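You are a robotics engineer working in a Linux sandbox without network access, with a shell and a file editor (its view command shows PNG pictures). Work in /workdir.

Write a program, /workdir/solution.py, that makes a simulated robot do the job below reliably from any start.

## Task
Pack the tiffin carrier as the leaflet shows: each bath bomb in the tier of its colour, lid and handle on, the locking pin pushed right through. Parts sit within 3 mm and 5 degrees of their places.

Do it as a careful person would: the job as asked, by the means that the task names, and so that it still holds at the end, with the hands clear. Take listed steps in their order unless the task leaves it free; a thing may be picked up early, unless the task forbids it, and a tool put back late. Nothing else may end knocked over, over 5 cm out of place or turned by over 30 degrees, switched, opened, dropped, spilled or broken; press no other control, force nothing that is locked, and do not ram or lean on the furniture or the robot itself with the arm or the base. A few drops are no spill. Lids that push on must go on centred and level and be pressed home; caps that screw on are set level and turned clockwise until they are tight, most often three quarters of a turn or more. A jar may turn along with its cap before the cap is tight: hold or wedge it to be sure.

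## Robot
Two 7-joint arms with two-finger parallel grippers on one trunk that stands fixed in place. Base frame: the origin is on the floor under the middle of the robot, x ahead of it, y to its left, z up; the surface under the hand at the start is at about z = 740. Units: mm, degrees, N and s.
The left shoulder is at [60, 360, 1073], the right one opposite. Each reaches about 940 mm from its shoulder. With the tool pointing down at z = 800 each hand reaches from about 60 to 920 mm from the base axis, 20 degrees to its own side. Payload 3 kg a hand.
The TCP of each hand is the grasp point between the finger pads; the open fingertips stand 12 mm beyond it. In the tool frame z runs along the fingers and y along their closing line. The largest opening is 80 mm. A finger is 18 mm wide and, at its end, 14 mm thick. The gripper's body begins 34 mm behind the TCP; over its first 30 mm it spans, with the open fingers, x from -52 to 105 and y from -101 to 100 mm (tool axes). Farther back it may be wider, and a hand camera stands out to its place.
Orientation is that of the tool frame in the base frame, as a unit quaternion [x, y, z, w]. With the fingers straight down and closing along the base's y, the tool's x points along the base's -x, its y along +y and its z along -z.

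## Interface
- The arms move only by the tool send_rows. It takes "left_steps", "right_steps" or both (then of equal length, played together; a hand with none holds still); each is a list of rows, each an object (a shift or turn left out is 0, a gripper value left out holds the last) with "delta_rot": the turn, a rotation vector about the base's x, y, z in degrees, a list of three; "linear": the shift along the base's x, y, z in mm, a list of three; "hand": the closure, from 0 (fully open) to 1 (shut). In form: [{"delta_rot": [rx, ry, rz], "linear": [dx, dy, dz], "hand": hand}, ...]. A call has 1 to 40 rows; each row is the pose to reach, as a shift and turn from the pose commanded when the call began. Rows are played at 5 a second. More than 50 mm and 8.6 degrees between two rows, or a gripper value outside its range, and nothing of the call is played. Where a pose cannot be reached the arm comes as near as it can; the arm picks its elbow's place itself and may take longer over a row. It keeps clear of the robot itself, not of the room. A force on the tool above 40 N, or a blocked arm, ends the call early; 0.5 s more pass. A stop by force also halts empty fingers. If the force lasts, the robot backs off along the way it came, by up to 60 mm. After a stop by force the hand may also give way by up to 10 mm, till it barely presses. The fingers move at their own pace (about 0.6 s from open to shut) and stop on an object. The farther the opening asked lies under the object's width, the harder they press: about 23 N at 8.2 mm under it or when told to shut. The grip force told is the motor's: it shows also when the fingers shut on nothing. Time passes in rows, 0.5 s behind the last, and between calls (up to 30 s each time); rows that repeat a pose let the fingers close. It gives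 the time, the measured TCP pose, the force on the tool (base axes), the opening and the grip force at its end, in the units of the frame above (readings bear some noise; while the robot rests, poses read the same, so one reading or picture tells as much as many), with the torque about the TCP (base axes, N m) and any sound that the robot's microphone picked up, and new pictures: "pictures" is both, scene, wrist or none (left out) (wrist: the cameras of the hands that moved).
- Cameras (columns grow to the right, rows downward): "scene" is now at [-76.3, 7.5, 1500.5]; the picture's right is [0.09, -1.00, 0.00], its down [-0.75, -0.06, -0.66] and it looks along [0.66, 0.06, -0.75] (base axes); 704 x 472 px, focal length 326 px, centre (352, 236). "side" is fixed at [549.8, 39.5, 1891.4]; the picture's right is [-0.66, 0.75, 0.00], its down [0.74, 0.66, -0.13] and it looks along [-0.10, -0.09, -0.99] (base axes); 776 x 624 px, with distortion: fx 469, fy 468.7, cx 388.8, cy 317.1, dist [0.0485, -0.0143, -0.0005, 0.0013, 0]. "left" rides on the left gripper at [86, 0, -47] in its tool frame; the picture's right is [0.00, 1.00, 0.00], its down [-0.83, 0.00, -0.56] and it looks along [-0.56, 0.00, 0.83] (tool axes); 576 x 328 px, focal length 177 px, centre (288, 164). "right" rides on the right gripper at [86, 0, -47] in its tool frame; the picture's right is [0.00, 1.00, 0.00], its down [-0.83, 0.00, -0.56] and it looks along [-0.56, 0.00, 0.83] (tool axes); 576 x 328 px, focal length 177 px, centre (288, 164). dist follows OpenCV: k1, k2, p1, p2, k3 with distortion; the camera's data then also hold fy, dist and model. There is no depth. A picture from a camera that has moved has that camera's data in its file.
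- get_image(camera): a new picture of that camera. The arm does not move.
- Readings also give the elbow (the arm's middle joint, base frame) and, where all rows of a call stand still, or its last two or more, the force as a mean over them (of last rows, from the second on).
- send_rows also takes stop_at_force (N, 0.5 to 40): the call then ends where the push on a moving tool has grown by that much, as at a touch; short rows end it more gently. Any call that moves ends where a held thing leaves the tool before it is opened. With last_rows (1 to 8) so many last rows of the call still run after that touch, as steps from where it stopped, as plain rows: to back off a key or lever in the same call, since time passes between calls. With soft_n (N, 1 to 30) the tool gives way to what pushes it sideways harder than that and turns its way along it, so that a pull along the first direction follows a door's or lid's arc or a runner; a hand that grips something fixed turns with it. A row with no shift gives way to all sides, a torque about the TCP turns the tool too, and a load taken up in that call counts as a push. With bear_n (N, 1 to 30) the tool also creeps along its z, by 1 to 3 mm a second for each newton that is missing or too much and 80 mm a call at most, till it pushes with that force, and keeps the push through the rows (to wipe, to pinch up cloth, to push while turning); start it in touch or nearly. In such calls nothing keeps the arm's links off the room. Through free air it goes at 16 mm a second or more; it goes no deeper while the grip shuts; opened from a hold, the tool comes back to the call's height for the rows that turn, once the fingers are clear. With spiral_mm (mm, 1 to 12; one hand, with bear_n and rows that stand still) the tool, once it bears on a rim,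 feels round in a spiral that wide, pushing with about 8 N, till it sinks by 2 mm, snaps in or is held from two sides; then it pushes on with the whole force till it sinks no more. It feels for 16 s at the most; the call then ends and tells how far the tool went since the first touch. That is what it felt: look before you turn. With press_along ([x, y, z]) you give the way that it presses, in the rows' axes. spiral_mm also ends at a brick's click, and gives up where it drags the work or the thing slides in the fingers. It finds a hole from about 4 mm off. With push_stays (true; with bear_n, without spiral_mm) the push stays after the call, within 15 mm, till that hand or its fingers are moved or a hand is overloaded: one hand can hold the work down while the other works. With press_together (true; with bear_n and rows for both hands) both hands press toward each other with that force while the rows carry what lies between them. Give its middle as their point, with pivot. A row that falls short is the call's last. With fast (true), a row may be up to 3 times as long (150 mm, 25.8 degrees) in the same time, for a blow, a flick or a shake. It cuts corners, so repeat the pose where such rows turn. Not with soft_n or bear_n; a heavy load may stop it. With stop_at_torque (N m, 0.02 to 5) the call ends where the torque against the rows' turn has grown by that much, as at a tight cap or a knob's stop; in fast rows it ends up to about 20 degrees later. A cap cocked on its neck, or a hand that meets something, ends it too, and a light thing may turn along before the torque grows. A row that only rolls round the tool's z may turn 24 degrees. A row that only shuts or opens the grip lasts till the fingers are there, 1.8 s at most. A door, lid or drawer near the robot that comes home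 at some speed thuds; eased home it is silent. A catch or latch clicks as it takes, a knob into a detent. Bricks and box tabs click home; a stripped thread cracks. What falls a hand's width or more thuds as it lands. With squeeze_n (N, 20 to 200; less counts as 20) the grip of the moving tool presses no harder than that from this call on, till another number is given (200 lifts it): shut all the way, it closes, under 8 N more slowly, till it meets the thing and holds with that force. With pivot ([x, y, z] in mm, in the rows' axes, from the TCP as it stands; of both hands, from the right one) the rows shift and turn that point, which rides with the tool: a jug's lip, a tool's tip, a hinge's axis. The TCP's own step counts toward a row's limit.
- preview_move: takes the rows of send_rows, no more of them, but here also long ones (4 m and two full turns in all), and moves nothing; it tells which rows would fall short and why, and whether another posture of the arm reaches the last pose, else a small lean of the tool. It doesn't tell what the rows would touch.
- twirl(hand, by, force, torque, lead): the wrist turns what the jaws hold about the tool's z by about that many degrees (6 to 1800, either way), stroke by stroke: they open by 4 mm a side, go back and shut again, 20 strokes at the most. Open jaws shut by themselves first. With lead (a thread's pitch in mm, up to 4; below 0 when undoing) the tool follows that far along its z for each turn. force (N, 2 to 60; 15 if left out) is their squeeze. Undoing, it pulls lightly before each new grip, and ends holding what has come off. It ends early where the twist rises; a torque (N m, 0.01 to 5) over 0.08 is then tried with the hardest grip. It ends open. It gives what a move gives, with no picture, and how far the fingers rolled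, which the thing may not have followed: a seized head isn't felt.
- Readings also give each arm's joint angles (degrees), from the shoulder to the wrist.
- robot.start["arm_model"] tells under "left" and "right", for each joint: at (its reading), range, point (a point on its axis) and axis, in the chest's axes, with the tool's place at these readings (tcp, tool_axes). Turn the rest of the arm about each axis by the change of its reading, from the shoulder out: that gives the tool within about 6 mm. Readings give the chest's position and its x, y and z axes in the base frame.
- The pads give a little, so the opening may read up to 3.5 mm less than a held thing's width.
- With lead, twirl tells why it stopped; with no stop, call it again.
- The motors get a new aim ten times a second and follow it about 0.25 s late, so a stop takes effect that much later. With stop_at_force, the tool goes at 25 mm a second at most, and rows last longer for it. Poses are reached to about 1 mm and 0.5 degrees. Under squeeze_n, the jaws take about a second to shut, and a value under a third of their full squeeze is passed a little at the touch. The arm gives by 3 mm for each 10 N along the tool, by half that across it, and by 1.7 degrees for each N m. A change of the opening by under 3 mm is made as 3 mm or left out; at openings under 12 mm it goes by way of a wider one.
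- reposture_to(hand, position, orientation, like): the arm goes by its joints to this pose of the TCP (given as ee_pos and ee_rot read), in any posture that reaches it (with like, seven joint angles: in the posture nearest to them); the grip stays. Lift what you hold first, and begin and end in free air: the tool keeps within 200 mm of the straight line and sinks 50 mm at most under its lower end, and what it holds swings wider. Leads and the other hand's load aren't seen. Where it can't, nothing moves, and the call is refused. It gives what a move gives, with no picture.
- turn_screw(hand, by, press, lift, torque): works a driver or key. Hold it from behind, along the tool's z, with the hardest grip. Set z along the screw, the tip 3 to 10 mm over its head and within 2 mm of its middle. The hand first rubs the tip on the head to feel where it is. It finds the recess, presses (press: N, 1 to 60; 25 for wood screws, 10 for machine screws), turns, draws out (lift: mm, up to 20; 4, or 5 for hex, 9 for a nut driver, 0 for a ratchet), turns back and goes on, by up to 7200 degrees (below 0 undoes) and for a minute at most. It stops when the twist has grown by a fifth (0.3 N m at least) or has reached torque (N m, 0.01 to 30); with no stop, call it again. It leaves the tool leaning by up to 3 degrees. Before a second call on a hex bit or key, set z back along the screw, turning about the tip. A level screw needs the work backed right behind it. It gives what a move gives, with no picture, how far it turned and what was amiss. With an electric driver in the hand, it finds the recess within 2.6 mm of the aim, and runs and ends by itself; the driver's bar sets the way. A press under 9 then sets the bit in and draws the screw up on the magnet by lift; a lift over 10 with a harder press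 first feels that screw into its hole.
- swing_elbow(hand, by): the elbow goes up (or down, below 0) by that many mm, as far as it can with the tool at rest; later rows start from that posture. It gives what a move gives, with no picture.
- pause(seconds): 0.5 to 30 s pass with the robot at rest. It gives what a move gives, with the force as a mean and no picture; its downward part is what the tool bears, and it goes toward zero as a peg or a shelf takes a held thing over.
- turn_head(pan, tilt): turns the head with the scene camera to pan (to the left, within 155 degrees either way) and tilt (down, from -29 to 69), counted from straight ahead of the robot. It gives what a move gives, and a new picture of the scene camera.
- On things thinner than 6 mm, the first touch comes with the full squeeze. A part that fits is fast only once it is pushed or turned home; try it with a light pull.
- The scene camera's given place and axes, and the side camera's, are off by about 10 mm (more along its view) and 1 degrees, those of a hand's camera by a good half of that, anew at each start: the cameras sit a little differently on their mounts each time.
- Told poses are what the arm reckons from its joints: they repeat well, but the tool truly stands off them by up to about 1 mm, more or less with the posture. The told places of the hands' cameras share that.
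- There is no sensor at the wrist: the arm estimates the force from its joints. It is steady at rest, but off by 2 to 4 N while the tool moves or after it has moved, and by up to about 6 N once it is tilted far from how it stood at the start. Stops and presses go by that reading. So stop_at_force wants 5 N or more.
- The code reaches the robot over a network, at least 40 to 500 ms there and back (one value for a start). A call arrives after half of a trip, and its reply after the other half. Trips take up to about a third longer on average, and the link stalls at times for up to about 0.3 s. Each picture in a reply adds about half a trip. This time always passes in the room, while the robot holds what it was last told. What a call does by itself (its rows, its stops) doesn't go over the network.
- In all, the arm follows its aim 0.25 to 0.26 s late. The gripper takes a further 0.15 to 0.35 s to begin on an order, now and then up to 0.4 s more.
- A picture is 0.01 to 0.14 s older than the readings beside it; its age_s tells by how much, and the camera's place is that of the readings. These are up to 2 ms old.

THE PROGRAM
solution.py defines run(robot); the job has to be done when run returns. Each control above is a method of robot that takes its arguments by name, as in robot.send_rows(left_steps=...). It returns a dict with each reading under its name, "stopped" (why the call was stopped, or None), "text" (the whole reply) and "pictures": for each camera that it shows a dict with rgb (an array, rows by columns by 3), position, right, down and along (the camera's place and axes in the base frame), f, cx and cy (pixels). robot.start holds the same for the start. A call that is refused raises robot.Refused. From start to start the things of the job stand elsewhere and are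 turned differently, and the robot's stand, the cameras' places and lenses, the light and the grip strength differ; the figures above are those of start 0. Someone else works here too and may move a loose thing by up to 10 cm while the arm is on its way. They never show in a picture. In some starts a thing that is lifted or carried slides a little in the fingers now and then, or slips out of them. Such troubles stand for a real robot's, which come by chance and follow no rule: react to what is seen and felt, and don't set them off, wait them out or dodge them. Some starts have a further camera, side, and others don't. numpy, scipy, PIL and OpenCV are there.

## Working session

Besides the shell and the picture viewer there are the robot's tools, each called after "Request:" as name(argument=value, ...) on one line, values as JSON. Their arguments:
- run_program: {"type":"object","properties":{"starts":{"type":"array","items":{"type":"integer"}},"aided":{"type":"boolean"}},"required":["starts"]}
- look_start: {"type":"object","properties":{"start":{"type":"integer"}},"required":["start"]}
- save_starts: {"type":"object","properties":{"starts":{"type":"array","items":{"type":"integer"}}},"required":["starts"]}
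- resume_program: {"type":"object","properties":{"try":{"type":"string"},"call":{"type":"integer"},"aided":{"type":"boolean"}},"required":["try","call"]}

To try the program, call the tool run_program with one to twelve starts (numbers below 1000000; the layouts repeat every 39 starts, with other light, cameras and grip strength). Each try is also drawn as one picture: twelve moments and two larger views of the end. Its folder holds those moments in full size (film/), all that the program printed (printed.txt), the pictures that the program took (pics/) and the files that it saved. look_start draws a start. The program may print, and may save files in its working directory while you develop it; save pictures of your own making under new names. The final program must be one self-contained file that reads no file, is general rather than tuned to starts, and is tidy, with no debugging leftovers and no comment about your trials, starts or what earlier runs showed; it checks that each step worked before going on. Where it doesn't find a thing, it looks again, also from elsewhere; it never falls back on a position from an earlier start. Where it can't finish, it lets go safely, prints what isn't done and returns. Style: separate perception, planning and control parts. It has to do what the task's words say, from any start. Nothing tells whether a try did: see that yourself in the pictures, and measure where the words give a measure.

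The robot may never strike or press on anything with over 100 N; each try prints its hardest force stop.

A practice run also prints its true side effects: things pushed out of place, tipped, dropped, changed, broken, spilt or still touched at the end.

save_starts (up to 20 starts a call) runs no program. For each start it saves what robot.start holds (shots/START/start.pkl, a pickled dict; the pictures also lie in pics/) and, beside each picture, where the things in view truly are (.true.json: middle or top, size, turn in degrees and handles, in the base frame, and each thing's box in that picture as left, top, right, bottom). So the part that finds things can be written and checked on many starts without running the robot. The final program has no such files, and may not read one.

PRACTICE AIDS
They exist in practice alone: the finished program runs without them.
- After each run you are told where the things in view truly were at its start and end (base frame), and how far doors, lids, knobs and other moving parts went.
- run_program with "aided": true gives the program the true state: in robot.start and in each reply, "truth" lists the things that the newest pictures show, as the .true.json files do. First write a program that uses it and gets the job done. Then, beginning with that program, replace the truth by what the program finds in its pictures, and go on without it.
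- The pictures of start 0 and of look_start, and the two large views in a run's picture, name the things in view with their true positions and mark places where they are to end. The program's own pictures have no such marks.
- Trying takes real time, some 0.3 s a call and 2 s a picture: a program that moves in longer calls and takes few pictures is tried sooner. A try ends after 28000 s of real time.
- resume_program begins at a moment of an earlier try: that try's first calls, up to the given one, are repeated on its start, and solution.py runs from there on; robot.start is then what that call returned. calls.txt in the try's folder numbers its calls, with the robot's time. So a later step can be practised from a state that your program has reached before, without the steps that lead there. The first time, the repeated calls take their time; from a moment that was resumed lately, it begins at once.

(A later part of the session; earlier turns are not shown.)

```bash
cd /workdir; cat src/d_kinematics.py src/f_control.py
```

```text
# ======================================================================================
# Planning
# ======================================================================================

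class Kinematics:
    """One arm's geometry. Of the postures that reach a pose it takes the one with the least twist in the arm."""

    TWISTS = np.array([0, 0, 2, 0, 1, 0]) * 1e-3
    COLUMN, MOVING, FOREARM, HAND = slice(0, 6), slice(6, None), slice(13, 20), slice(20, None)  # of the spheres

    def __init__(self, model, chest):
        self.readings, self.ranges = np.array(model["at"]), np.array(model["range"])
        self.points, self.axes = carry(chest, model["point"]), unit(model["axis"]) @ chest[:3, :3].T
        self.tool = chest @ pose(model["tcp"], Rotation.from_matrix(np.transpose(model["tool_axes"])).as_matrix())
        # Short of the stops, of a stretched elbow and of a flipped wrist. Close to its shoulder the arm gains
        # a little beyond the elbow's stop by twisting the forearm, as far as that isn't twisted already.
        self.usable = np.clip(self.ranges + ((0, 0), (0, 0), (0, 0), (0, 5), (0, 0), (10, 0), (10, -10)),
                              np.array([-130, -80, -70, 38, -100, -90, -360])[:, None],
                              np.array([130, 85, 70, 180, 100, 150, 360])[:, None])
        self.doubtful = []  # poses of which the real arm fell short

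    def forward(self, joints):
        """For each row of joint angles: the tool's pose, and each joint's place and axis."""
        turn, offset = np.tile(np.eye(3), (len(joints), 1, 1)), np.zeros((len(joints), 3))
        points, axes = [], []
        for point, axis, change in zip(self.points, self.axes, (joints - self.readings).T):
            points.append(turn @ point + offset)
            axes.append(turn @ axis)
            turn = turn @ Rotation.from_rotvec(np.outer(change, axis), degrees=True).as_matrix()
            offset = points[-1] - turn @ point
        frames = np.tile(np.eye(4), (len(joints), 1, 1))
        frames[:, :3, :3], frames[:, :3, 3] = turn, offset
        return frames @ self.tool, np.stack(points, 1), np.stack(axes, 1)

    def solve(self, targets):
        """The joint angles for each tool pose, and the strain: 0 at ease, rising near a limit, infinite beyond."""
        targets = np.array(targets)
        joints = np.tile([0.0, 15, 0, 105, 0, 60, 0], (len(targets), 1))
        joints[:, 0] = bearing((targets[:, :3, 3] - self.points[0]).T) * self.axes[0, 2]
        for _ in range(20):
            tools, points, axes = self.forward(joints)
            error = np.hstack([targets[:, :3, 3] - tools[:, :3, 3], 200 * (targets[:, :3, 2] - tools[:, :3, 2])])
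            slopes = np.radians(np.dstack([np.cross(axes, tools[:, None, :3, 3] - points),
                                           200 * np.cross(axes, tools[:, None, :3, 2])]))[:, :6]
            stiffness = slopes @ slopes.transpose(0, 2, 1) + np.diag(self.TWISTS + 1e-3)
            step = np.linalg.solve(stiffness, slopes @ error[..., None] - (self.TWISTS * joints[:, :6])[..., None])[..., 0]
            joints[:, :6] += step / np.maximum(1, np.abs(step).max(1, keepdims=True) / 20)
        have, want = tools[:, :3, 0], targets[:, :3, 0]
        roll = np.degrees(np.arctan2((np.cross(have, want) * axes[:, 6]).sum(1), (have * want).sum(1)))
        joints[:, 6] = wrap(roll - self.ranges[6].mean()) + self.ranges[6].mean()
        margins = np.minimum(joints - self.usable[:, 0], self.usable[:, 1] - joints)
        margins[:, 3] = np.minimum(margins[:, 3], self.usable[3, 1] - joints[:, 3] - np.abs(joints[:, 4]) / 12)
        strain = np.clip(1 - margins / (30, 25, 40, 22, 50, 20, 35), 0, 1) ** 2 @ (4, 4, 4, 12, 4, 4, 4)
        return joints, np.where((norm(error, axis=1) < 1) & (margins > 0).all(1), strain, np.inf)

    def doubts(self, targets):
        """For each tool pose, a cost if the real arm has fallen short of it; infinite if it has done so twice."""
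        misses = sum(norm((targets - doubt)[:, :3] * (100, 100, 100, 1), axis=(1, 2)) < 25 for doubt in self.doubtful)
        return np.where(misses > 1, np.inf, 20 * misses)

    def elbow_height(self, joints):
        return self.forward(joints[None])[1][0, 3, 2]

    def spheres(self, joints):
        """Balls around the column, the upper arm, the forearm, the wrist and the hand, as centres and radii."""
        tools, points, axes = self.forward(np.atleast_2d(joints))
        shoulder, elbow, wrist = points[:, 0], points[:, 3], points[:, 4]
        centres = [shoulder - Z * drop for drop in (280, 190, 100)]
        centres += [shoulder + axes[:, 1] * side for side in (-60, 0, 60)]
        centres += [shoulder + (elbow - shoulder) * t for t in (0.33, 0.66)]
        centres += [elbow + axes[:, 3] * side for side in (-30, 0, 30)]
        # Toward the wrist the forearm swings out to the robot's middle.
        forearm = [(0.2, 0, 72), (0.4, 25, 68), (0.6, 70, 50), (0.8, 82, 48), (1, 80, 54), (1, 25, 58), (1, -25, 56)]
        inward = axes[:, 5] * -np.sign(self.points[0, 1])
        centres += [elbow + (wrist - elbow) * t + inward * side for t, side, _ in forearm]
        centres += [(wrist + tools[:, :3] @ (0, 0, -220, 1)) / 2 + inward * side for side in (20, -20)]
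        hand = [(0, 0, -255, 55), (0, 0, -195, 55), (0, 0, -130, 55), (0, -65, -130, 42), (0, 0, -65, 55),
                (0, 72, -65, 46), (0, -72, -65, 46), (88, 0, -66, 30), (0, 28, -10, 34), (0, -28, -10, 34)]
        centres += [tools[:, :3] @ (*ball[:3], 1) for ball in hand]
        return np.stack(centres, 1), np.array([85] * 11 + [ball[2] for ball in forearm] + [58] * 2 + [ball[3] for ball in hand])

# ======================================================================================
# Control
# ======================================================================================

class Trouble(Exception):
    """A step didn't go as planned."""


class Rig:
    """The robot's arms, grippers and hand cameras."""

    def __init__(self, robot):
        self.robot, self.reading, self.arm_model = robot, robot.start, robot.start["arm_model"]
        self.aims = self.tools  # the commanded poses, from which rows are counted
        self.eyes = {hand: Eye() for hand in HANDS}

    @property
    def tools(self):
        return {hand: pose(self.reading[f"{hand}_ee_pos"], Rotation.from_quat(self.reading[f"{hand}_ee_rot"]).as_matrix())
                for hand in HANDS}

    @property
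    def openings(self):
        return {hand: self.reading[f"{hand}_grip_width"] for hand in HANDS}

    def joints(self, hand):
        return np.array(self.reading[f"{hand}_joint angles"])

    def miss(self, hand, target):
        """How far the tool is from a pose, in mm and in degrees."""
        return norm(difference(target, self.tools[hand]).reshape(2, 3), axis=1)

    def holds(self, hand, width):
        """Whether the fingers press on something of about that width."""
        return self.reading[f"{hand}_grasp_force"] > 3 and abs(self.openings[hand] - width) < np.clip(0.4 * width, 2.5, 8)

    def send(self, hand, rows, **options):
        try:
            self.reading = self.robot.send_rows(**{f"{hand}_steps": rows}, **options)
        except self.robot.Refused as refusal:
            raise Trouble(f"a move was refused: {refusal}") from refusal
        if self.reading["stopped"]:
            self.aims[hand] = self.tools[hand]

    def view(self, hand):
        picture = self.robot.get_image(camera=hand)["pictures"][hand]
        return View(picture, self.eyes[hand], hand, self.tools, self.openings)

    def follow(self, hand, poses, **options):
        """Plays the poses. Gives False if the move was stopped or fell short."""
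        steps = [difference(target, self.aims[hand]) for target in leg(self.aims[hand], poses[0]) + poses[1:] + poses[-1:]]
        self.send(hand, [{"linear": step[:3].tolist(), "delta_rot": step[3:].tolist()} for step in steps], **options)
        arrived = not self.reading["stopped"] and (self.miss(hand, poses[-1]) <= (8, 3)).all()
        self.aims[hand] = poses[-1] if arrived else self.tools[hand]
        return arrived

    def slide(self, hand, target, guard=None):
        """Goes straight to a pose; with a guard slowly, and no farther than to a touch of that force."""
        options = {} if guard is None else {"stop_at_force": guard}
        step = 20 if guard is None else max(5, self.miss(hand, target)[0] / 19)
        return self.follow(hand, leg(self.aims[hand], target, step), **options)

    def trim(self, hand, target, tolerance=(0.8, 0.5)):
        """In free air, takes out what is left between the tool and a pose close by."""
        for _ in range(3):
            if (self.miss(hand, target) <= tolerance).all():
                break
            self.aims[hand] = self.tools[hand]
            self.slide(hand, target)

    def grip(self, hand, opening):
        """Drives the fingers to an opening, or against what is between them. Gives the opening reached."""
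        self.send(hand, [{"hand": 1 - opening / 80}] * 7)
        return self.openings[hand]

    def release(self, hand, widening):
        """Opens the fingers by so much. If they stall, they are shut and opened anew."""
        width = self.openings[hand]
        for extra in (0, 0, 0.5, 1, 4):
            if self.grip(hand, width + widening + extra) > width + 0.65 * widening:
                return
            self.grip(hand, 0)
        raise Trouble(f"the {hand} hand doesn't open")

    def rearrange(self, control, hand, **arguments):
        """Changes the arm's posture by one of the robot's own controls, if it can."""
        with suppress(self.robot.Refused):
            self.reading = control(hand=hand, **arguments)
            self.aims[hand] = self.tools[hand]

    def raise_elbow(self, hand, height):
        self.rearrange(self.robot.swing_elbow, hand, by=float(height))

    def reposture(self, hand, joints):
        """Brings the arm into the posture nearest to these joint angles, and the tool back to where it is."""
        tool = self.tools[hand]
        self.rearrange(self.robot.reposture_to, hand, position=tool[:3, 3].tolist(), like=joints.tolist(),
                       orientation=Rotation.from_matrix(tool[:3, :3]).as_quat().tolist())
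```

```bash
cd /workdir; cat src/e_planning.py
```

```text
Step = namedtuple("Step", "part target ways free tolerance press drop marks", defaults=(1.0, 0.0, ()))
Step.__doc__ = """A part goes to its seat on a target (None: the table) along one of the ways, each a list of stops in the
target's frame. At the first stops it is still free, and is aligned within the tolerance; from there it goes straight
on, guided by the target, and is pressed so many mm beyond the last stop, or let go there to drop so many mm.
The marks are the points of the part that a second camera should watch."""
SEATED = (2.7, 3.5)  # mm and degrees
LIFT = 35  # how far a part is first raised
RISES = (0, 20, 45, 90, 150, 220, 300)  # by which a route may run higher than its ends
OFF_CENTRE = 2.5  # with a bath bomb that far from the middle of the pads, the fingers would jam in the tier
ELBOW_PLAY = 15  # the arm picks its elbow's place itself, so its wrist may stand that far from where it is planned


def ways_along(part, *paths):
    return [[stop @ twin for stop in path] for path in paths for twin in part.twins]


def leaflet_steps(scene):
    """The job's steps in their order."""
    def stacking(part, level):
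        # A part is aligned over the uprights, again with its lugs just above their tops, and then goes down between them.
        seat, entry = FRAME_RIM - TIER_FOOT + level * (TIER_RIM - TIER_FOOT), UPRIGHT_TOP - LUG_BOTTOM + 5
        sinking = [shift(z=height) for height in (UPRIGHT_TOP + 14, entry, entry - 15, seat)]
        return Step(part, scene.frame, ways_along(part, sinking), 2, 1.5, marks=[(44, 0, 5), (-44, 0, 5)])

    steps = []
    for level, (bomb, tier) in enumerate(zip(scene.bombs, scene.tiers)):
        drop = BOMB_GRIP / 2  # deeper in the tier the fingers would have no room to open
        lowering = [shift(z=height) for height in (TIER_RIM + 20, TIER_FLOOR + drop)]
        steps += [Step(bomb, tier, ways_along(bomb, lowering), 1, 1.2, 0, drop), stacking(tier, level)]
    capping = [shift(z=height) for height in (UPRIGHT_TOP + 15, UPRIGHT_TOP + 3, UPRIGHT_TOP - 8, HANDLE_SEAT)]
    depths = (-18, -3, 14, 45, 80, SHAFT)
    threading = [[end @ shift(depth - SHAFT - SOCKET_FACE, 0, UPRIGHT_HOLE) for depth in depths] for end in TWOFOLD]
    sockets, shaft = [X * SOCKET_FACE, X * -SOCKET_FACE], [X * SHAFT * share for share in (0.4, 0.6, 0.8, 1)]
    return steps + [stacking(scene.lid, len(scene.tiers)),
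                    Step(scene.handle, scene.frame, ways_along(scene.handle, capping), 2, 1.0, marks=sockets),
                    Step(scene.pin, scene.frame, ways_along(scene.pin, *threading), 1, 0.8, marks=shaft)]


def offset(part, placed, wanted):
    """How far a part is from a pose, in mm at its farthest corner."""
    return norm(carry(placed, part.corners) - carry(wanted, part.corners), axis=1).max()


def seated(step):
    """Whether the step's part lies on its target, on its seat."""
    if step.part.parent is not step.target:
        return False
    misses = np.array([difference(step.part.pose @ shift(z=step.drop), way[-1]) for way in step.ways])
    if len(step.part.twins) > 2:  # a turn about its own axis makes no odds
        axis = difference(step.part.twins[1], step.part.twins[0])[3:]
        misses[:, 3:] = np.cross(misses[:, 3:], unit(axis))
    return (norm(misses.reshape(-1, 2, 3), axis=2) < SEATED).all(1).any()


def parking(hand):
    return from_above((400, 430 if hand == "left" else -430, 1330))


def survey_poses(hand):
    side = 1 if hand == "left" else -1
    spots = ((400, 330, 0), (520, 400, -70), (620, 200, -170), (540, 80, -90), (440, 40, 10), (520, 130, 80))
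    return [from_above((x, side * y, TABLE + 320), side * yaw) for x, y, yaw in spots]


def facing(point, yaw, tilt, distance):
    """The tool's pose from which its camera looks at a point, along that bearing."""
    tool = from_above((0, 0, 0), yaw, tilt)
    return pose(point - carry(tool @ CAMERA, Z * distance)) @ tool


def other(hand):
    return HANDS[hand == "left"]


def backed_off(tool, distance=55):
    return tool @ shift(z=-distance)


def label(tool):
    return (tool.round(2) + 0.0).tobytes()


class Room:
    """A snapshot of all that one arm has to keep clear of."""

    def __init__(self, kinematics, points, other_arm):
        self.kinematics, self.points = kinematics, points.T.copy()
        centres, radii = other_arm
        self.other_centres, self.other_radii = centres.reshape(-1, 3), np.tile(radii, len(centres))
        self.tall_points = points[points[:, 2] > TABLE + 60][::3]
        self.postures, self.ratings = {}, {}

    def gap(self, solids, frames, enough=30.0, least=-np.inf):
        """The smallest distance to the table or a thing, up to enough. It ends early once that falls under least."""
        corners, result = np.vstack([solid.corners for solid in solids]), enough
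        for frame in frames:
            outline = carry(frame, corners)
            result = min(result, outline[:, 2].min() - TABLE)
            near = frame[:3, :3].T @ (within(self.points, outline, result) - frame[:3, 3:])
            for solid in solids if near.size else ():
                result = solid.distance(within(near, solid.corners, result).T).min(initial=result)
            if result < least:
                break
        return result

    def link_gap(self, joints):
        """The smallest distance of the links to the other arm and to tall things, and of the hand to its column."""
        arm = self.kinematics
        centres, radii = arm.spheres(joints)

        def gap(links, others, other_radii):
            return (norm(centres[:, links, None] - others, axis=-1) - radii[links, None] - other_radii).min(initial=np.inf)

        return min(gap(arm.MOVING, self.other_centres, self.other_radii), gap(arm.FOREARM, self.tall_points, ELBOW_PLAY),
                   gap(arm.HAND, centres[:, None, arm.COLUMN], radii[arm.COLUMN]))

    def crowding(self, tool, joints, opening):
        """A cost for how little room the hand and the arm have at a pose; infinite if they touch anything."""
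        key = label(tool), opening
        if key not in self.ratings:
            gaps = np.array([self.gap(fingers(opening), [tool]), self.gap(PALM, [tool]) - 3, self.link_gap(joints) - 5])
            self.ratings[key] = np.inf if gaps.min() <= 0 else np.clip(1 - gaps / (8, 20, 30), 0, 1) ** 2 @ (3, 5, 3)
        return self.ratings[key]

    def best(self, options):
        """Rates options of (handicap, tool poses, openings). Gives the cheapest one's index and its cost."""
        labels = [[label(tool) for tool in tools] for _, tools, _ in options]
        unsolved = {key: tool for keys, option in zip(labels, options) for key, tool in zip(keys, option[1])
                    if key not in self.postures}
        if unsolved:
            targets = np.array(list(unsolved.values()))
            joints, strain = self.kinematics.solve(targets)
            self.postures.update(zip(unsolved, np.column_stack([joints, strain + self.kinematics.doubts(targets)])))
        postures = [np.array([self.postures[key] for key in keys]) for keys in labels]
        floors = [option[0] + rows[:, 7].max() + rows[:, 7].mean() + np.ptp(rows[:, 6]) / 180
                  for option, rows in zip(options, postures)]
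        choice, cost = None, np.inf
        for index in np.argsort(floors):
            if floors[index] >= cost:
                break
            worst = 0.0
            for tool, joints, opening in zip(options[index][1], postures[index][:, :7], options[index][2]):
                worst = max(worst, self.crowding(tool, joints, opening))
                if floors[index] + worst >= cost:
                    break
            else:
                choice, cost = index, floors[index] + worst
        return choice, cost

    def reachable(self, poses):
        joints, strain = self.kinematics.solve(poses)
        return np.isfinite(strain).all() and np.abs(np.diff(joints, axis=0)).max(initial=0) < 40 and self.link_gap(joints) > 0

    def route(self, start, end, solids, courses):
        """Legs that lead straight up, across and straight down, at the least cost in effort and closeness to things.

        A course is an effort, the two rises and the points on the way across. Gives None if all are barred."""
        lowest = min(0.0, self.gap(solids, [start]) - 1, self.gap(solids, [end]) - 1)

        @lru_cache(None)
        def vertical(at_end, rise):
            foot = end if at_end else start
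            poses = leg(foot, shift(z=rise) @ foot)
            return not rise or (self.gap(solids, poses, 1, lowest) >= lowest and self.reachable(poses))

        best, cost = None, np.inf
        for (effort, up, down, via), winding in itertools.product(sorted(courses), (0, 1)):
            effort += 50 * winding
            if effort < cost and vertical(False, up) and vertical(True, down):
                top_start, top_end = shift(z=up) @ start, shift(z=down) @ end
                across = leg(top_start, top_end, 25 if via else 35, winding, via)
                least = max(5, 30 - 5.8 * (cost - effort) ** (1 / 6))
                gap = self.gap(solids, [top_end, top_start] + across, 30, least)
                if gap > least and self.reachable([top_start] + across):
                    best = [leg(start, top_start)] * bool(up) + [across] + [leg(top_end, end)] * bool(down)
                    cost = effort + ((30 - gap) / 5.8) ** 6
        return best


class Planner:
    """Chooses viewpoints and routes from the robot's readings and the scene as it is believed to be."""

    def __init__(self, rig, scene):
        self.rig, self.scene = rig, scene
        chest = pose(rig.reading["chest position"], np.transpose(rig.reading["chest axes"]))
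        self.kinematics = {hand: Kinematics(rig.arm_model[hand], chest) for hand in HANDS}

    def posture(self, hand, tool):
        return self.kinematics[hand].solve([tool])[0][0]

    def twist(self, hand):
        """By how many degrees the arm has drifted from the posture that is planned with, and by how many mm its elbow sank."""
        arm, joints, planned = self.kinematics[hand], self.rig.joints(hand), self.posture(hand, self.rig.tools[hand])
        return np.abs(planned - joints).max(), arm.elbow_height(planned) - arm.elbow_height(joints)

    def obstacles(self, without):
        """Points on all things but those that the given thing or hand carries."""
        clouds = [carry(thing.placed(self.rig.tools), thing.cloud) for thing in self.scene.known() if without not in thing.lineage]
        return np.vstack([np.zeros((0, 3))] + clouds)

    def room(self, hand, without=None, parked=True):
        """What the hand has to keep clear of, with the other arm parked or where it is."""
        mate = other(hand)
        joints = self.posture(mate, parking(mate)) if parked else self.rig.joints(mate)
        return Room(self.kinematics[hand], self.obstacles(without or hand), self.kinematics[mate].spheres(joints))

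    def route(self, hand, end):
        """The legs that take the hand to a pose. A load is carried low, and so rather round the frame than over it."""
        start, solids, load = self.rig.tools[hand], hand_solids(self.rig.openings[hand]), self.scene.held()
        courses, floor = [(up, down, ()) for up, down in itertools.product(RISES, repeat=2)], np.inf
        if load and load.parent == hand:
            solids = solids + [Solid("load", carry(load.pose, load.corners))]
            floor = TABLE + start[2, 3] - carry(start @ load.pose, load.corners)[:, 2].min()
            ring = [(self.scene.frame.pose @ spin(Z, yaw) @ shift(radius))[:2, 3]
                    for yaw in range(0, 360, 30) for radius in (170, 260)]
            courses += [(up, down, ((*spot, start[2, 3] + up),))
                        for up, down, spot in itertools.product(RISES[:3], RISES[:3], ring)]

        def effort(up, down, via):
            corners = np.array([start[:3, 3], start[:3, 3] + Z * up, *via, end[:3, 3] + Z * down, end[:3, 3]])
            falls = (np.maximum(corners[:, 2] - floor, 0) / 100) ** 2
            return norm(np.diff(corners, axis=0), axis=1) @ (0.3 + (falls[1:] + falls[:-1]) / 2) + up / 10 + down / 10

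        return self.room(hand, parked=False).route(start, end, solids, [(effort(*course), *course) for course in courses])

    def goal(self, step, stop):
        """Where the part is at a stop, in the base frame."""
        return stop if step.target is None else step.target.placed(self.rig.tools) @ stop

    def way_out(self, step):
        """The shift that draws the part straight back from its target, to some way behind its last free stop."""
        placed = step.part.placed(self.rig.tools)
        way = min(step.ways, key=lambda way: offset(step.part, placed, self.goal(step, way[-1])))
        free, seat = (self.goal(step, way[index])[:3, 3] for index in (step.free - 1, -1))
        return unit(free - seat) * max(0, (free - placed[:3, 3]) @ unit(free - seat) + 11)

    def taking(self, step, failed):
        """What to take next for the step, with which hand and how. If the step's target stands badly, it is that."""
        for part in (step.part, step.target) if step.target.standing else (step.target,):
            handling = Handling(self, step, part)
            for aim in handling.aims() if part.grasps else ():
                choice = handling.grasp_for(aim, failed)
                if choice:
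                    return part, *choice
        return None

    def putting(self, step, grasp):
        """Where to put the part in hand for the step, or with no step just anywhere, and along which way."""
        handling = Handling(self, step, self.scene.held())
        for aim in handling.aims() if step else handling.lay_bys():
            way = handling.way_for(aim, grasp)
            if way:
                return aim, way
        return None

    def viewpoints(self, hands, point, yaws, tilts, distances):
        """Yields hands and poses that look at a point along about these bearings. Earlier values are preferred."""
        for hand in hands:
            room = self.room(hand)
            for yaw in yaws:
                choices = itertools.product(*map(enumerate, ((0, 30, -30, 60, -60), tilts, distances)))
                options = [(i / 2 + j + 1.5 * k, [facing(point, yaw + turn, tilt, distance)], [80])
                           for (i, turn), (j, tilt), (k, distance) in choices]
                index = room.best(options)[0]
                if index is not None:
                    yield hand, options[index][1][0]

    def close_ups(self, hand):
        """Yields poses for pictures from close by: of two plain parts, each from two sides."""
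        scene, handy = self.scene, (500, 200 if hand == "left" else -200, TABLE)
        points = [carry(part.pose, Z * 20) for part in (*scene.tiers, scene.lid, scene.bombs[0]) if part.known]
        for point in sorted(points, key=lambda point: norm(point - handy))[:2]:
            yield from self.viewpoints([hand], point, (-70, 70), (0, 15), (125, 150, 200))

    def side_views(self, hand, placed):
        """Yields poses from which to look at a part's long sides, slantwise from above."""
        yaws = [bearing(placed[:, 0]) + turn for turn in (70, -70, 140, -140)]
        yield from itertools.islice(self.viewpoints([hand], placed[:3, 3], yaws, (10, 25, 0), (170, 210, 260)), 3)

    def watch_posts(self, step, way):
        """Yields poses from which the other hand sees the step's marks across the plane of the pads, against the table."""
        rig, hand, leaflet = self.rig, step.part.parent, self.scene.leaflet
        first, last = (self.goal(step, stop) for stop in (way[0], way[-1]))
        centres, radii = self.kinematics[hand].spheres(rig.joints(hand))
        swept = np.vstack([centres + share * (last - first)[:3, 3] for share in (0, 0.5, 1)])
        room, options = Room(self.kinematics[other(hand)], self.obstacles(step.part), (swept, radii)), []
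        screens = [solid.at(rig.tools[hand]) for solid in hand_solids(rig.openings[hand])]
        screens += [solid.at(leaflet.pose) for solid in leaflet.solids if leaflet.known]
        marks = carry(first, step.marks)
        for yaw, tilt, distance in itertools.product(range(0, 360, 20), (0, 15, 30), (170, 220, 280)):
            tool = facing(marks.mean(0), yaw, tilt, distance)
            *_, along, eye = (tool @ CAMERA)[:3].T
            rays, across = unit(marks - eye), abs(along @ rig.tools[hand][:3, 1])
            screened = np.isfinite([solid.first_hit(eye, rays) for solid in screens]).any(0).mean()
            off_table = (eye[0] + (TABLE - eye[2]) * rays[:, 0] / rays[:, 2] < NEAR_EDGE).mean()
            if across > 0.35:
                options.append((distance / across / 40 + 15 * screened + 5 * off_table, [tool], [round(rig.openings[other(hand)])]))
        while (index := room.best(options)[0]) is not None:
            yield (tool := options[index][1][0])
            options = [option for option in options if angle_between(option[1][0][:3, 1], tool[:3, 1]) > 30]

    def lookouts(self, part=None, point=None):
        """Yields hands and poses from which to seek a part: around the point if there is one, then over all the table.

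        While a hand holds something, only that hand looks. Near the frame it stays above all that may stand there unseen."""
        scene, load = self.scene, self.scene.held()
        hands = [load.parent] if load else HANDS if point is None or point[1] > 0 else HANDS[::-1]
        if point is not None:
            if part not in scene.bombs and scene.frame.known and norm(point - scene.frame.pose[:3, 3]) < 230:
                point = point + Z * 120
            yield from self.viewpoints(hands, point, (0, 100, -100), (0,), (240, 300, 380))
        for hand in hands:
            for tool in survey_poses(hand):
                yield hand, tool


class Handling:
    """Weighs how a part can be taken and put down for a step: on its seat, or first on a lay-by on the table."""

    def __init__(self, planner, step, part):
        self.planner, self.step, self.part = planner, step, part
        self.rooms = {hand: planner.room(hand, part) for hand in HANDS}

    def placing(self, aim, way, grip, grasp):
        """The tool's poses and openings that take the part, held so, along a way and let go of it."""
        tools = [self.planner.goal(aim, stop) @ grip for stop in way]
        widths = [round(grasp.width)] * len(tools) + [round(grasp.width + grasp.release)] * 2
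        return tools + [tools[-1], backed_off(tools[-1])], widths

    def grasp_for(self, aim, failed=()):
        """The hand and the grasp with which the part is best taken for the aim; None if there is none."""
        placed, options, grasps = self.part.placed(self.planner.rig.tools), [], []
        for grasp in grasps_in_tier(self.part) if self.part.parent in self.planner.scene.tiers else self.part.grasps:
            tool = placed @ grasp.tool
            if tool[2, 2] < -0.4 and min(carry(tool, solid.corners)[:, 2].min() for solid in hand_solids(grasp.opening)) > TABLE:
                taking = [tool, backed_off(tool), shift(z=LIFT) @ tool]
                handicap = grasp.cost + 5 * sum(tried is grasp for tried in failed)
                for way in aim.ways:
                    tools, openings = self.placing(aim, way, grasp.tool, grasp)
                    options.append((handicap, taking + tools, [round(grasp.opening)] * 3 + openings))
                    grasps.append(grasp)
        choices = {hand: room.best(options) for hand, room in self.rooms.items()}
        hand = min(HANDS, key=lambda hand: choices[hand][1])
        return None if choices[hand][0] is None else (hand, grasps[choices[hand][0]])

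    def way_for(self, aim, grasp):
        """The best way for the part as it now sits in the hand; None if there is none."""
        hand, options = self.part.parent, []
        if aim.target in self.planner.scene.tiers and abs(self.part.pose[0, 3]) > OFF_CENTRE:
            return None
        for way in aim.ways:
            tools, openings = self.placing(aim, way, inv(self.part.pose), grasp)
            turn = norm(difference(tools[0], self.planner.rig.tools[hand])[3:])
            options.append((turn / 180, tools, [max(0, opening - 5) for opening in openings]))
        index = self.rooms[hand].best(options)[0]
        return None if index is None else aim.ways[index]

    def lay_bys(self):
        """Yields aims that set the part down on free spots of the table, those between the two arms first."""
        part, spots = self.part, np.mgrid[340:700:20, -300:301:20].reshape(2, -1).T
        room = KDTree(self.planner.obstacles(part)[::5, :2]).query(spots)[0] - norm(part.corners - part.middle, axis=1).max()
        costs = np.where(room > 20, norm((spots - (480, 0)) / (2, 1), axis=1) - 3 * np.minimum(room, 70), np.inf)
        yaws = range(0, 1 if part.twins is ROUND else 180 if part.twins is TWOFOLD else 360, 45)
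        drops = (0, 10) if part is self.planner.scene.pin else (0,)  # the fingers may reach below the pin
        for _ in range(8):
            if np.isinf(costs.min()):
                return
            spot = spots[costs.argmin()]
            costs[norm(spots - spot, axis=1) < 70] = np.inf
            for drop, stance, yaw in itertools.product(drops, part.stances, yaws):
                turned = spin(Z, yaw) @ stance
                placed = shift(*(spot - carry(turned, part.middle)[:2]), TABLE + drop) @ turned
                yield Step(part, None, ways_along(part, [shift(z=LIFT) @ placed, placed]), 1, 3, 0, drop)

    def serves(self, lay_by):
        """Whether the step could be done with the part, which may be the step's target, on that lay-by."""
        step, part, before = self.step, self.part, (self.part.parent, self.part.pose)
        part.parent, part.pose = None, shift(z=-lay_by.drop) @ lay_by.ways[0][-1]
        handling = self if part is step.part else Handling(self.planner, step, step.part)
        choice = handling.grasp_for(step)
        part.parent, part.pose = before
        return choice is not None

    def aims(self):
        if self.part is self.step.part:
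            yield self.step
        yield from filter(self.serves, self.lay_bys())
        if self.part is self.step.target and not self.part.standing:
            yield from self.lay_bys()
```

```bash
cd /workdir; cat src/g_job.py
```

```text
# ======================================================================================
# The job
# ======================================================================================

GUARD = 8.0  # the force at which a move near other things ends
MOVED = 12.0  # a thing that is this far from where it was expected calls for a new plan
TIGHT = 4.0  # the same for a part in or on another
CAUGHT = 4.5  # a guided part that stays this far behind the hand has caught on something
CLOSE = 230.0  # from farther off a picture doesn't tell whether a part sits right
DELIVERIES = 4  # after so many with one grasp, a part is laid down and taken anew
ATTEMPTS = 28  # for each step
STRETCH = 14  # after so many rows of a route the grip and the posture are checked
SAG = 12.0  # an elbow that has sunk this far is swung up again
TWISTED = 70.0  # an arm that has drifted this far from its planned posture is parked and set anew


class Packer:
    """Works through the steps, and decides each move from what was last seen and felt."""

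    def __init__(self, robot):
        self.rig, self.scene = Rig(robot), Scene()
        self.planner, self.steps = Planner(self.rig, self.scene), leaflet_steps(self.scene)
        self.grasp = None  # by which the part in hand was taken
        self.failed_grasps = []
        self.deliveries = 0  # begun with that grasp
        self.attempts = Counter()
        self.astray = {}  # things that aren't where they were, each with the point around which to seek it
        self.fallen = set()  # things that have left a hand or a seat
        self.ways = {}  # for each part, the way on which it was last bound for the frame

    # ---- Moving about

    def go(self, hand, tool):
        """Takes the hand to a pose. Gives False if there is no free way."""
        rig, legs = self.rig, self.planner.route(hand, tool)
        if not legs:
            return False
        for stretch in (poses[first:first + STRETCH] for poses in legs for first in range(0, len(poses), STRETCH)):
            arrived, stopped = rig.follow(hand, stretch), rig.reading["stopped"]
            self.check_hold()
            if (sag := self.planner.twist(hand)[1]) > SAG:
                rig.raise_elbow(hand, sag)
            if not arrived:
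                self.planner.kinematics[hand].doubtful.append(tool)
                raise Trouble(f"the {hand} arm didn't get there: {stopped or 'it fell short'}")
        rig.trim(hand, tool)
        return True

    def parked(self, hand):
        return self.rig.miss(hand, parking(hand))[0] < 10

    def park(self, hand):
        """Takes the hand up and aside, where its arm has room to untwist."""
        if (self.parked(hand) or self.go(hand, parking(hand))) and self.planner.twist(hand)[0] > TWISTED / 2:
            self.rig.reposture(hand, self.planner.posture(hand, parking(hand)))

    def visit(self, hand, tool):
        """Like go, with the other arm out of the way, and if need be by way of the hand's parking place."""
        self.park(other(hand))
        if self.planner.twist(hand)[0] < TWISTED * (1.5 if self.scene.held() else 1) and self.go(hand, tool):
            return True
        self.park(hand)
        return self.go(hand, tool)

    def placed(self, thing):
        return thing.placed(self.rig.tools)

    def step_of(self, part):
        return next(step for step in self.steps if step.part is part)

    # ---- Looking

    def pictures(self, lookouts):
        """Yields a picture from each lookout that can be reached."""
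        for hand, tool in lookouts:
            if self.visit(hand, tool):
                yield self.rig.view(hand)

    def survey(self):
        """Looks over the table with both hands, finds all things and learns how the cameras sit."""
        scene = self.scene
        for hand in HANDS:
            self.park(hand)
        views = list(self.pictures(self.planner.lookouts()))
        plain = [part for part in (*scene.tiers, *scene.bombs, scene.lid) if scene.find(views, part, least=0.15)]
        scene.fit(views, plain, (6, 4, 2.5, 2), calibrate=True)
        for part in scene.parts:
            if not scene.find(views, part):
                self.astray[part] = self.placed(part)[:3, 3] if part.known else None
        scene.find(views, scene.rest)
        scene.find_leaflet(views)
        for hand in reversed(HANDS):
            views += self.pictures(self.planner.close_ups(hand))
        scene.fit(views, [part for part in scene.parts if part not in self.astray], (4, 2.5, 1.5), calibrate=True)

    def seek(self, part):
        """Looks for a part from one place after another, till the pictures agree on it."""
        around, views = self.astray[part], []
        for view in self.pictures(self.planner.lookouts(part, around)):
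            views.append(view)
            if self.scene.find_again(views, part, around if len(views) < 5 else None, self.ways.get(part)):
                del self.astray[part]
                if part.parent is self.scene.frame:
                    self.inspect_filling(part, view.hand)
                return
        self.attempts[self.due().part] += ATTEMPTS // 4
        raise Trouble(f"the {part} is nowhere to be seen")

    def lose(self, thing, why="isn't where it was"):
        """Notes that a thing has to be sought on the table."""
        last = self.placed(thing)
        self.astray[thing] = np.r_[last[:2, 3], TABLE]
        if thing.parent is not None:
            self.fallen.add(thing)
            thing.parent, thing.pose = None, pose(self.astray[thing]) @ spin(Z, bearing(last[:, 0])) @ thing.stances[0]
        raise Trouble(f"the {thing} {why}")

    def check_hold(self):
        load = self.scene.held()
        if load and not self.rig.holds(load.parent, self.grasp.width):
            self.lose(load, "has left the fingers")

    def measure(self, views, thing):
        """Measures a thing. If it isn't where it was, it is sought close by; farther off, one picture isn't trusted."""
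        scene, lowest = self.scene, thing.lineage[-2]
        if thing in self.fallen and thing in scene.bombs and thing.parent is None:
            scene.try_other_face(views, thing)
        share, length = scene.track(views, thing)
        if share >= SEEN or (length < LEAST_OUTLINE and thing.parent is not None):
            return
        last = lowest.pose
        found = scene.find(views[-1:], lowest, last[:3, 3], least=max(SEEN, share + 0.1))
        lowest.pose = min((lowest.pose @ twin for twin in lowest.twins), key=partial(offset, lowest, last))
        if norm((lowest.pose - last)[:3, 3]) > MOVED or (not found and share < FAINT):
            self.lose(lowest)

    def measure_load(self, views):
        """Measures the part in hand, which may have slid or turned. Gives False if it can't be made out."""
        part = self.scene.held()
        share, length = self.scene.track(views, part)
        return share >= SEEN or length < LEAST_OUTLINE or self.scene.find_in_hand(views, part) or share >= FAINT

    def check_neighbours(self, view):
        """Finds or notes the parts on the table that the picture doesn't show where they were."""
        for part in self.scene.parts:
            if part.known and part.parent is None and part not in self.astray:
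                share, length = self.scene.support([view], part, 3)
                if length > 40 and share < SEEN / 2:
                    self.astray[part] = self.placed(part)[:3, 3]

    def check_bomb(self, view, thing):
        """If the thing is a filled tier on the table, makes sure that the bath bomb is still inside."""
        for bomb in self.scene.bombs:
            if bomb.parent is thing and thing.parent is None and not self.scene.find_in_tier(view, bomb, thing):
                self.lose(bomb, "isn't in its tier")

    # ---- Taking

    def approach(self, step, part, hand, grasp):
        """Brings the open fingers around a part, and corrects their way by sight."""
        rig, expected, views = self.rig, self.placed(part), []
        standoff = backed_off(expected @ grasp.tool)
        rig.grip(hand, grasp.opening)
        if not self.visit(hand, standoff):
            self.failed_grasps.append(grasp)
            raise Trouble(f"there is no free way to the {part}")
        for distance in (30, LAST_STRETCH if grasp.spread else 0):
            views.append(rig.view(hand))
            self.measure(views, part.parent or part)
            if len(views) == 1:
                self.check_neighbours(views[0])
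                self.check_bomb(views[0], part.parent or part)
            if offset(part, self.placed(part), expected) > (TIGHT if part.parent else MOVED):
                raise Trouble(f"the {part} has moved")
            if not all(map(self.settled, itertools.takewhile(lambda earlier: earlier is not step, self.steps))):
                raise Trouble("an earlier step has come undone")
            if not rig.slide(hand, backed_off(self.placed(part) @ grasp.tool, distance), GUARD):
                self.failed_grasps.append(grasp)
                rig.slide(hand, standoff)
                raise Trouble(f"the hand met something on its way to the {part}")
        if grasp.spread:
            rig.grip(hand, grasp.spread)
            rig.slide(hand, rig.aims[hand] @ shift(z=LAST_STRETCH), GUARD)

    def pick(self, step):
        rig, choice = self.rig, self.planner.taking(step, self.failed_grasps)
        if choice is None:
            self.lose(step.part.lineage[-2], "can't be taken as it seems to lie")
        part, hand, grasp = choice
        self.approach(step, part, hand, grasp)
        rig.grip(hand, 0)
        if not rig.holds(hand, grasp.width):
            self.failed_grasps.append(grasp)
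            rig.grip(hand, grasp.opening)
            rig.slide(hand, backed_off(rig.aims[hand]))
            raise Trouble(f"the fingers missed the {part}")
        on_target = part.parent is self.scene.frame
        shortfall = (inv(rig.tools[hand]) @ self.placed(part) @ grasp.tool)[2, 3]
        self.grasp, self.deliveries, part.parent = grasp, 0, hand
        part.pose = part.gripped = shift(z=shortfall) @ inv(grasp.tool)
        if on_target:
            self.withdraw(self.step_of(part))
        else:
            rig.slide(hand, shift(z=LIFT) @ rig.aims[hand])
        self.check_hold()
        self.measure_load([rig.view(hand)])

    # ---- Placing

    def watch(self, step, way):
        """Posts the free hand where its camera makes out the held part, if there is such a place."""
        mate = other(step.part.parent)
        for post in itertools.islice(self.planner.watch_posts(step, way), 3):
            if self.go(mate, post):
                view = self.rig.view(mate)
                self.check_hold()
                share, length = self.scene.support([view], step.part, 5)
                if share > SEEN and length > LEAST_OUTLINE:
                    return

    def compare(self, step, stroke=None):
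        """Measures the held part and its target in the hand's picture, and in the other hand's if that is watching.

        After a guided stroke the target can't be far: the part may at most have dragged it along."""
        self.check_hold()
        part, hand = step.part, step.part.parent
        views = [self.rig.view(camera) for camera in (other(hand), hand) if not self.parked(camera)]
        if step.target and stroke is None:
            self.measure(views, step.target)
        elif step.target:
            self.scene.track(views, step.target, stroke * (1, 1, 0))
        if step.target in self.scene.tiers:  # a bath bomb has no outline against its own tier
            return
        if not self.measure_load(views) and step.target:
            raise Trouble(f"the {part} can't be made out in the hand")
        if step.target and len(views) > 1:
            self.scene.fit(views, [step.target, part], (2.5, 1.5))
            if self.scene.support(views[:1], part)[0] >= SEEN:
                part.gripped = part.pose

    def align(self, step, stop):
        """Brings the part, which is still free, to a stop of its way."""
        part, hand, rig = step.part, step.part.parent, self.rig
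        for leeway in (1, 1, 1.2, 1.5, 2, 2):
            self.compare(step)
            goal = self.planner.goal(step, stop)
            miss = offset(part, self.placed(part), goal)
            if miss < step.tolerance * leeway:
                return
            rig.aims[hand] = rig.tools[hand]
            if miss > MOVED or not rig.slide(hand, goal @ inv(part.pose), GUARD):
                break
        raise Trouble(f"the {part} isn't over its place")

    def insert(self, step, way):
        """Takes the held part along its way to its seat."""
        part, hand, rig, goal = step.part, step.part.parent, self.rig, partial(self.planner.goal, step)
        self.align(step, way[0])
        for stop in way[1:step.free]:
            rig.slide(hand, goal(stop) @ inv(part.pose), GUARD)
            self.align(step, stop)
        start, tool = goal(way[step.free - 1])[:3, 3], rig.aims[hand]
        strokes = [goal(stop)[:3, 3] - start for stop in way[step.free:]]
        forward = unit(strokes[-1])
        strokes[-1] += step.press * forward
        for stop, stroke, before in zip(way[step.free:], strokes, [0] + strokes):
            rig.slide(hand, pose(stroke) @ tool, GUARD)
            self.compare(step, stroke - before)
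            if step.target and (goal(stop) - self.placed(part))[:3, 3] @ forward > CAUGHT:
                raise Trouble(f"the {part} is caught")

    def withdraw(self, step):
        """Draws the held part straight back out of its target."""
        hand = step.part.parent
        self.rig.slide(hand, pose(self.planner.way_out(step)) @ self.rig.aims[hand], 2 * GUARD)

    def let_go(self, step, seat):
        part, hand, rig = step.part, step.part.parent, self.rig
        rig.release(hand, self.grasp.release)
        tool = rig.aims[hand]
        if step.target in self.scene.tiers:  # there is so little room that the bomb or the tier may come along
            rig.slide(hand, backed_off(tool, 12))
            if rig.grip(hand, 40) > 44:
                rig.grip(hand, 0)
                part.pose = part.gripped = inv(self.grasp.tool) @ shift(z=-step.drop)
                raise Trouble(f"the {part} stayed in the fingers")
        part.parent, part.pose = step.target, seat
        rig.slide(hand, backed_off(tool))

    def close_looks(self, hand, thing):
        """Yields pictures of a thing from close by: from where the hand is if that will do, then from other sides."""
        placed = self.placed(thing)
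        if norm((self.rig.tools[hand] @ CAMERA - placed)[:3, 3]) < CLOSE:
            yield self.rig.view(hand)
        yield from self.pictures(self.planner.side_views(hand, placed))

    def inspect_stack(self, step, way, hand):
        """Looks whether a part that was let go sits on its seat in the frame, and else where it is."""
        part, scene, views, share = step.part, self.scene, [], 0
        for view in self.close_looks(hand, part):
            views.append(view)
            part.pose = way[-1]
            (self.measure if len(views) > 1 else scene.track)(views, scene.frame)
            share = scene.find_on_way(views, part, way, FAINT)
            if share and seated(step):
                part.pose = way[-1]
                return
        if share < SEEN:
            self.lose(part)

    def inspect_filling(self, part, hand):
        """For a filled tier or its bath bomb: looks whether that lies in the tier's middle, and else where it is."""
        scene, views, seen = self.scene, [], False
        for bomb in [bomb for bomb in scene.bombs if part in bomb.lineage and bomb.parent in scene.tiers]:
            for view in self.close_looks(hand, bomb):
                views.append(view)
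                (self.measure if len(views) > 1 else scene.track)(views, bomb.lineage[-2])
                seen = scene.find_in_tier(view, bomb, bomb.parent) or seen
                if seen and seated(self.step_of(bomb)):
                    return
            if not seen:
                self.lose(bomb, "isn't in its tier")

    def deliver(self, step):
        """Takes the held part to its seat, or else to a lay-by on the table; with no step, to any lay-by."""
        part, choice = self.scene.held(), self.planner.putting(step, self.grasp)
        aim, way = choice or self.planner.putting(None, self.grasp) or (None, None)
        hand = part.parent
        if aim and aim.target is self.scene.frame:
            self.ways[part] = way
        if not (way and self.visit(hand, self.planner.goal(aim, way[0]) @ inv(part.pose))):
            raise Trouble(f"there is no way to put the {part} down")
        if aim.marks and (part is self.scene.pin or self.deliveries > 1):
            self.watch(aim, way)
        try:
            self.insert(aim, way)
        except Trouble:
            if self.scene.held():
                self.withdraw(aim)
            else:
                self.rig.slide(hand, backed_off(self.rig.aims[hand]))
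            raise
        self.let_go(aim, shift(z=-aim.drop) @ (aim.ways[0] if part is self.scene.pin and not aim.target else way)[-1])
        if aim.target is None:
            self.measure([self.rig.view(hand)], part)
        elif aim.target is self.scene.frame:
            self.inspect_stack(aim, way, hand)
        self.inspect_filling(part, hand)

    # ---- The whole

    def settled(self, step):
        """Whether to leave a step be. A bath bomb that won't come to its tier's middle is left inside as it is."""
        part, target = step[:2]
        return seated(step) or (part in self.scene.bombs and part.parent is target and self.attempts[part] > ATTEMPTS / 2)

    def due(self):
        return next((step for step in self.steps if not self.settled(step)), None)

    def advance(self, step):
        load = self.scene.held()
        sought = [thing for thing in self.astray if not load or thing is step.target]
        if sought:
            self.seek(sought[0])
        elif load:
            self.deliveries += 1
            self.deliver(step if load in (step.part, step.target) and self.deliveries <= DELIVERIES else None)
        else:
            self.pick(step)

    def work(self):
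        self.survey()
        while (step := self.due()) and self.attempts[step.part] < ATTEMPTS:
            try:
                self.advance(step)
            except Trouble as trouble:
                print(f"Trying anew: {trouble}.")
            self.attempts[step.part] += 1

    def finish(self):
        """Sets down what is still held, and takes both hands clear."""
        for _ in range(3):
            with suppress(Trouble):
                if self.scene.held():
                    self.deliver(None)
                for hand in HANDS:
                    self.park(hand)


def run(robot):
    packer = Packer(robot)
    try:
        packer.work()
    except Exception as error:  # whatever the cause, nothing is to be left hanging in a hand
        print(f"Giving up: {error}.")
    packer.finish()
    for step in itertools.filterfalse(seated, packer.steps):
        print(f"Not done: the {step.part} isn't in its place.")
```

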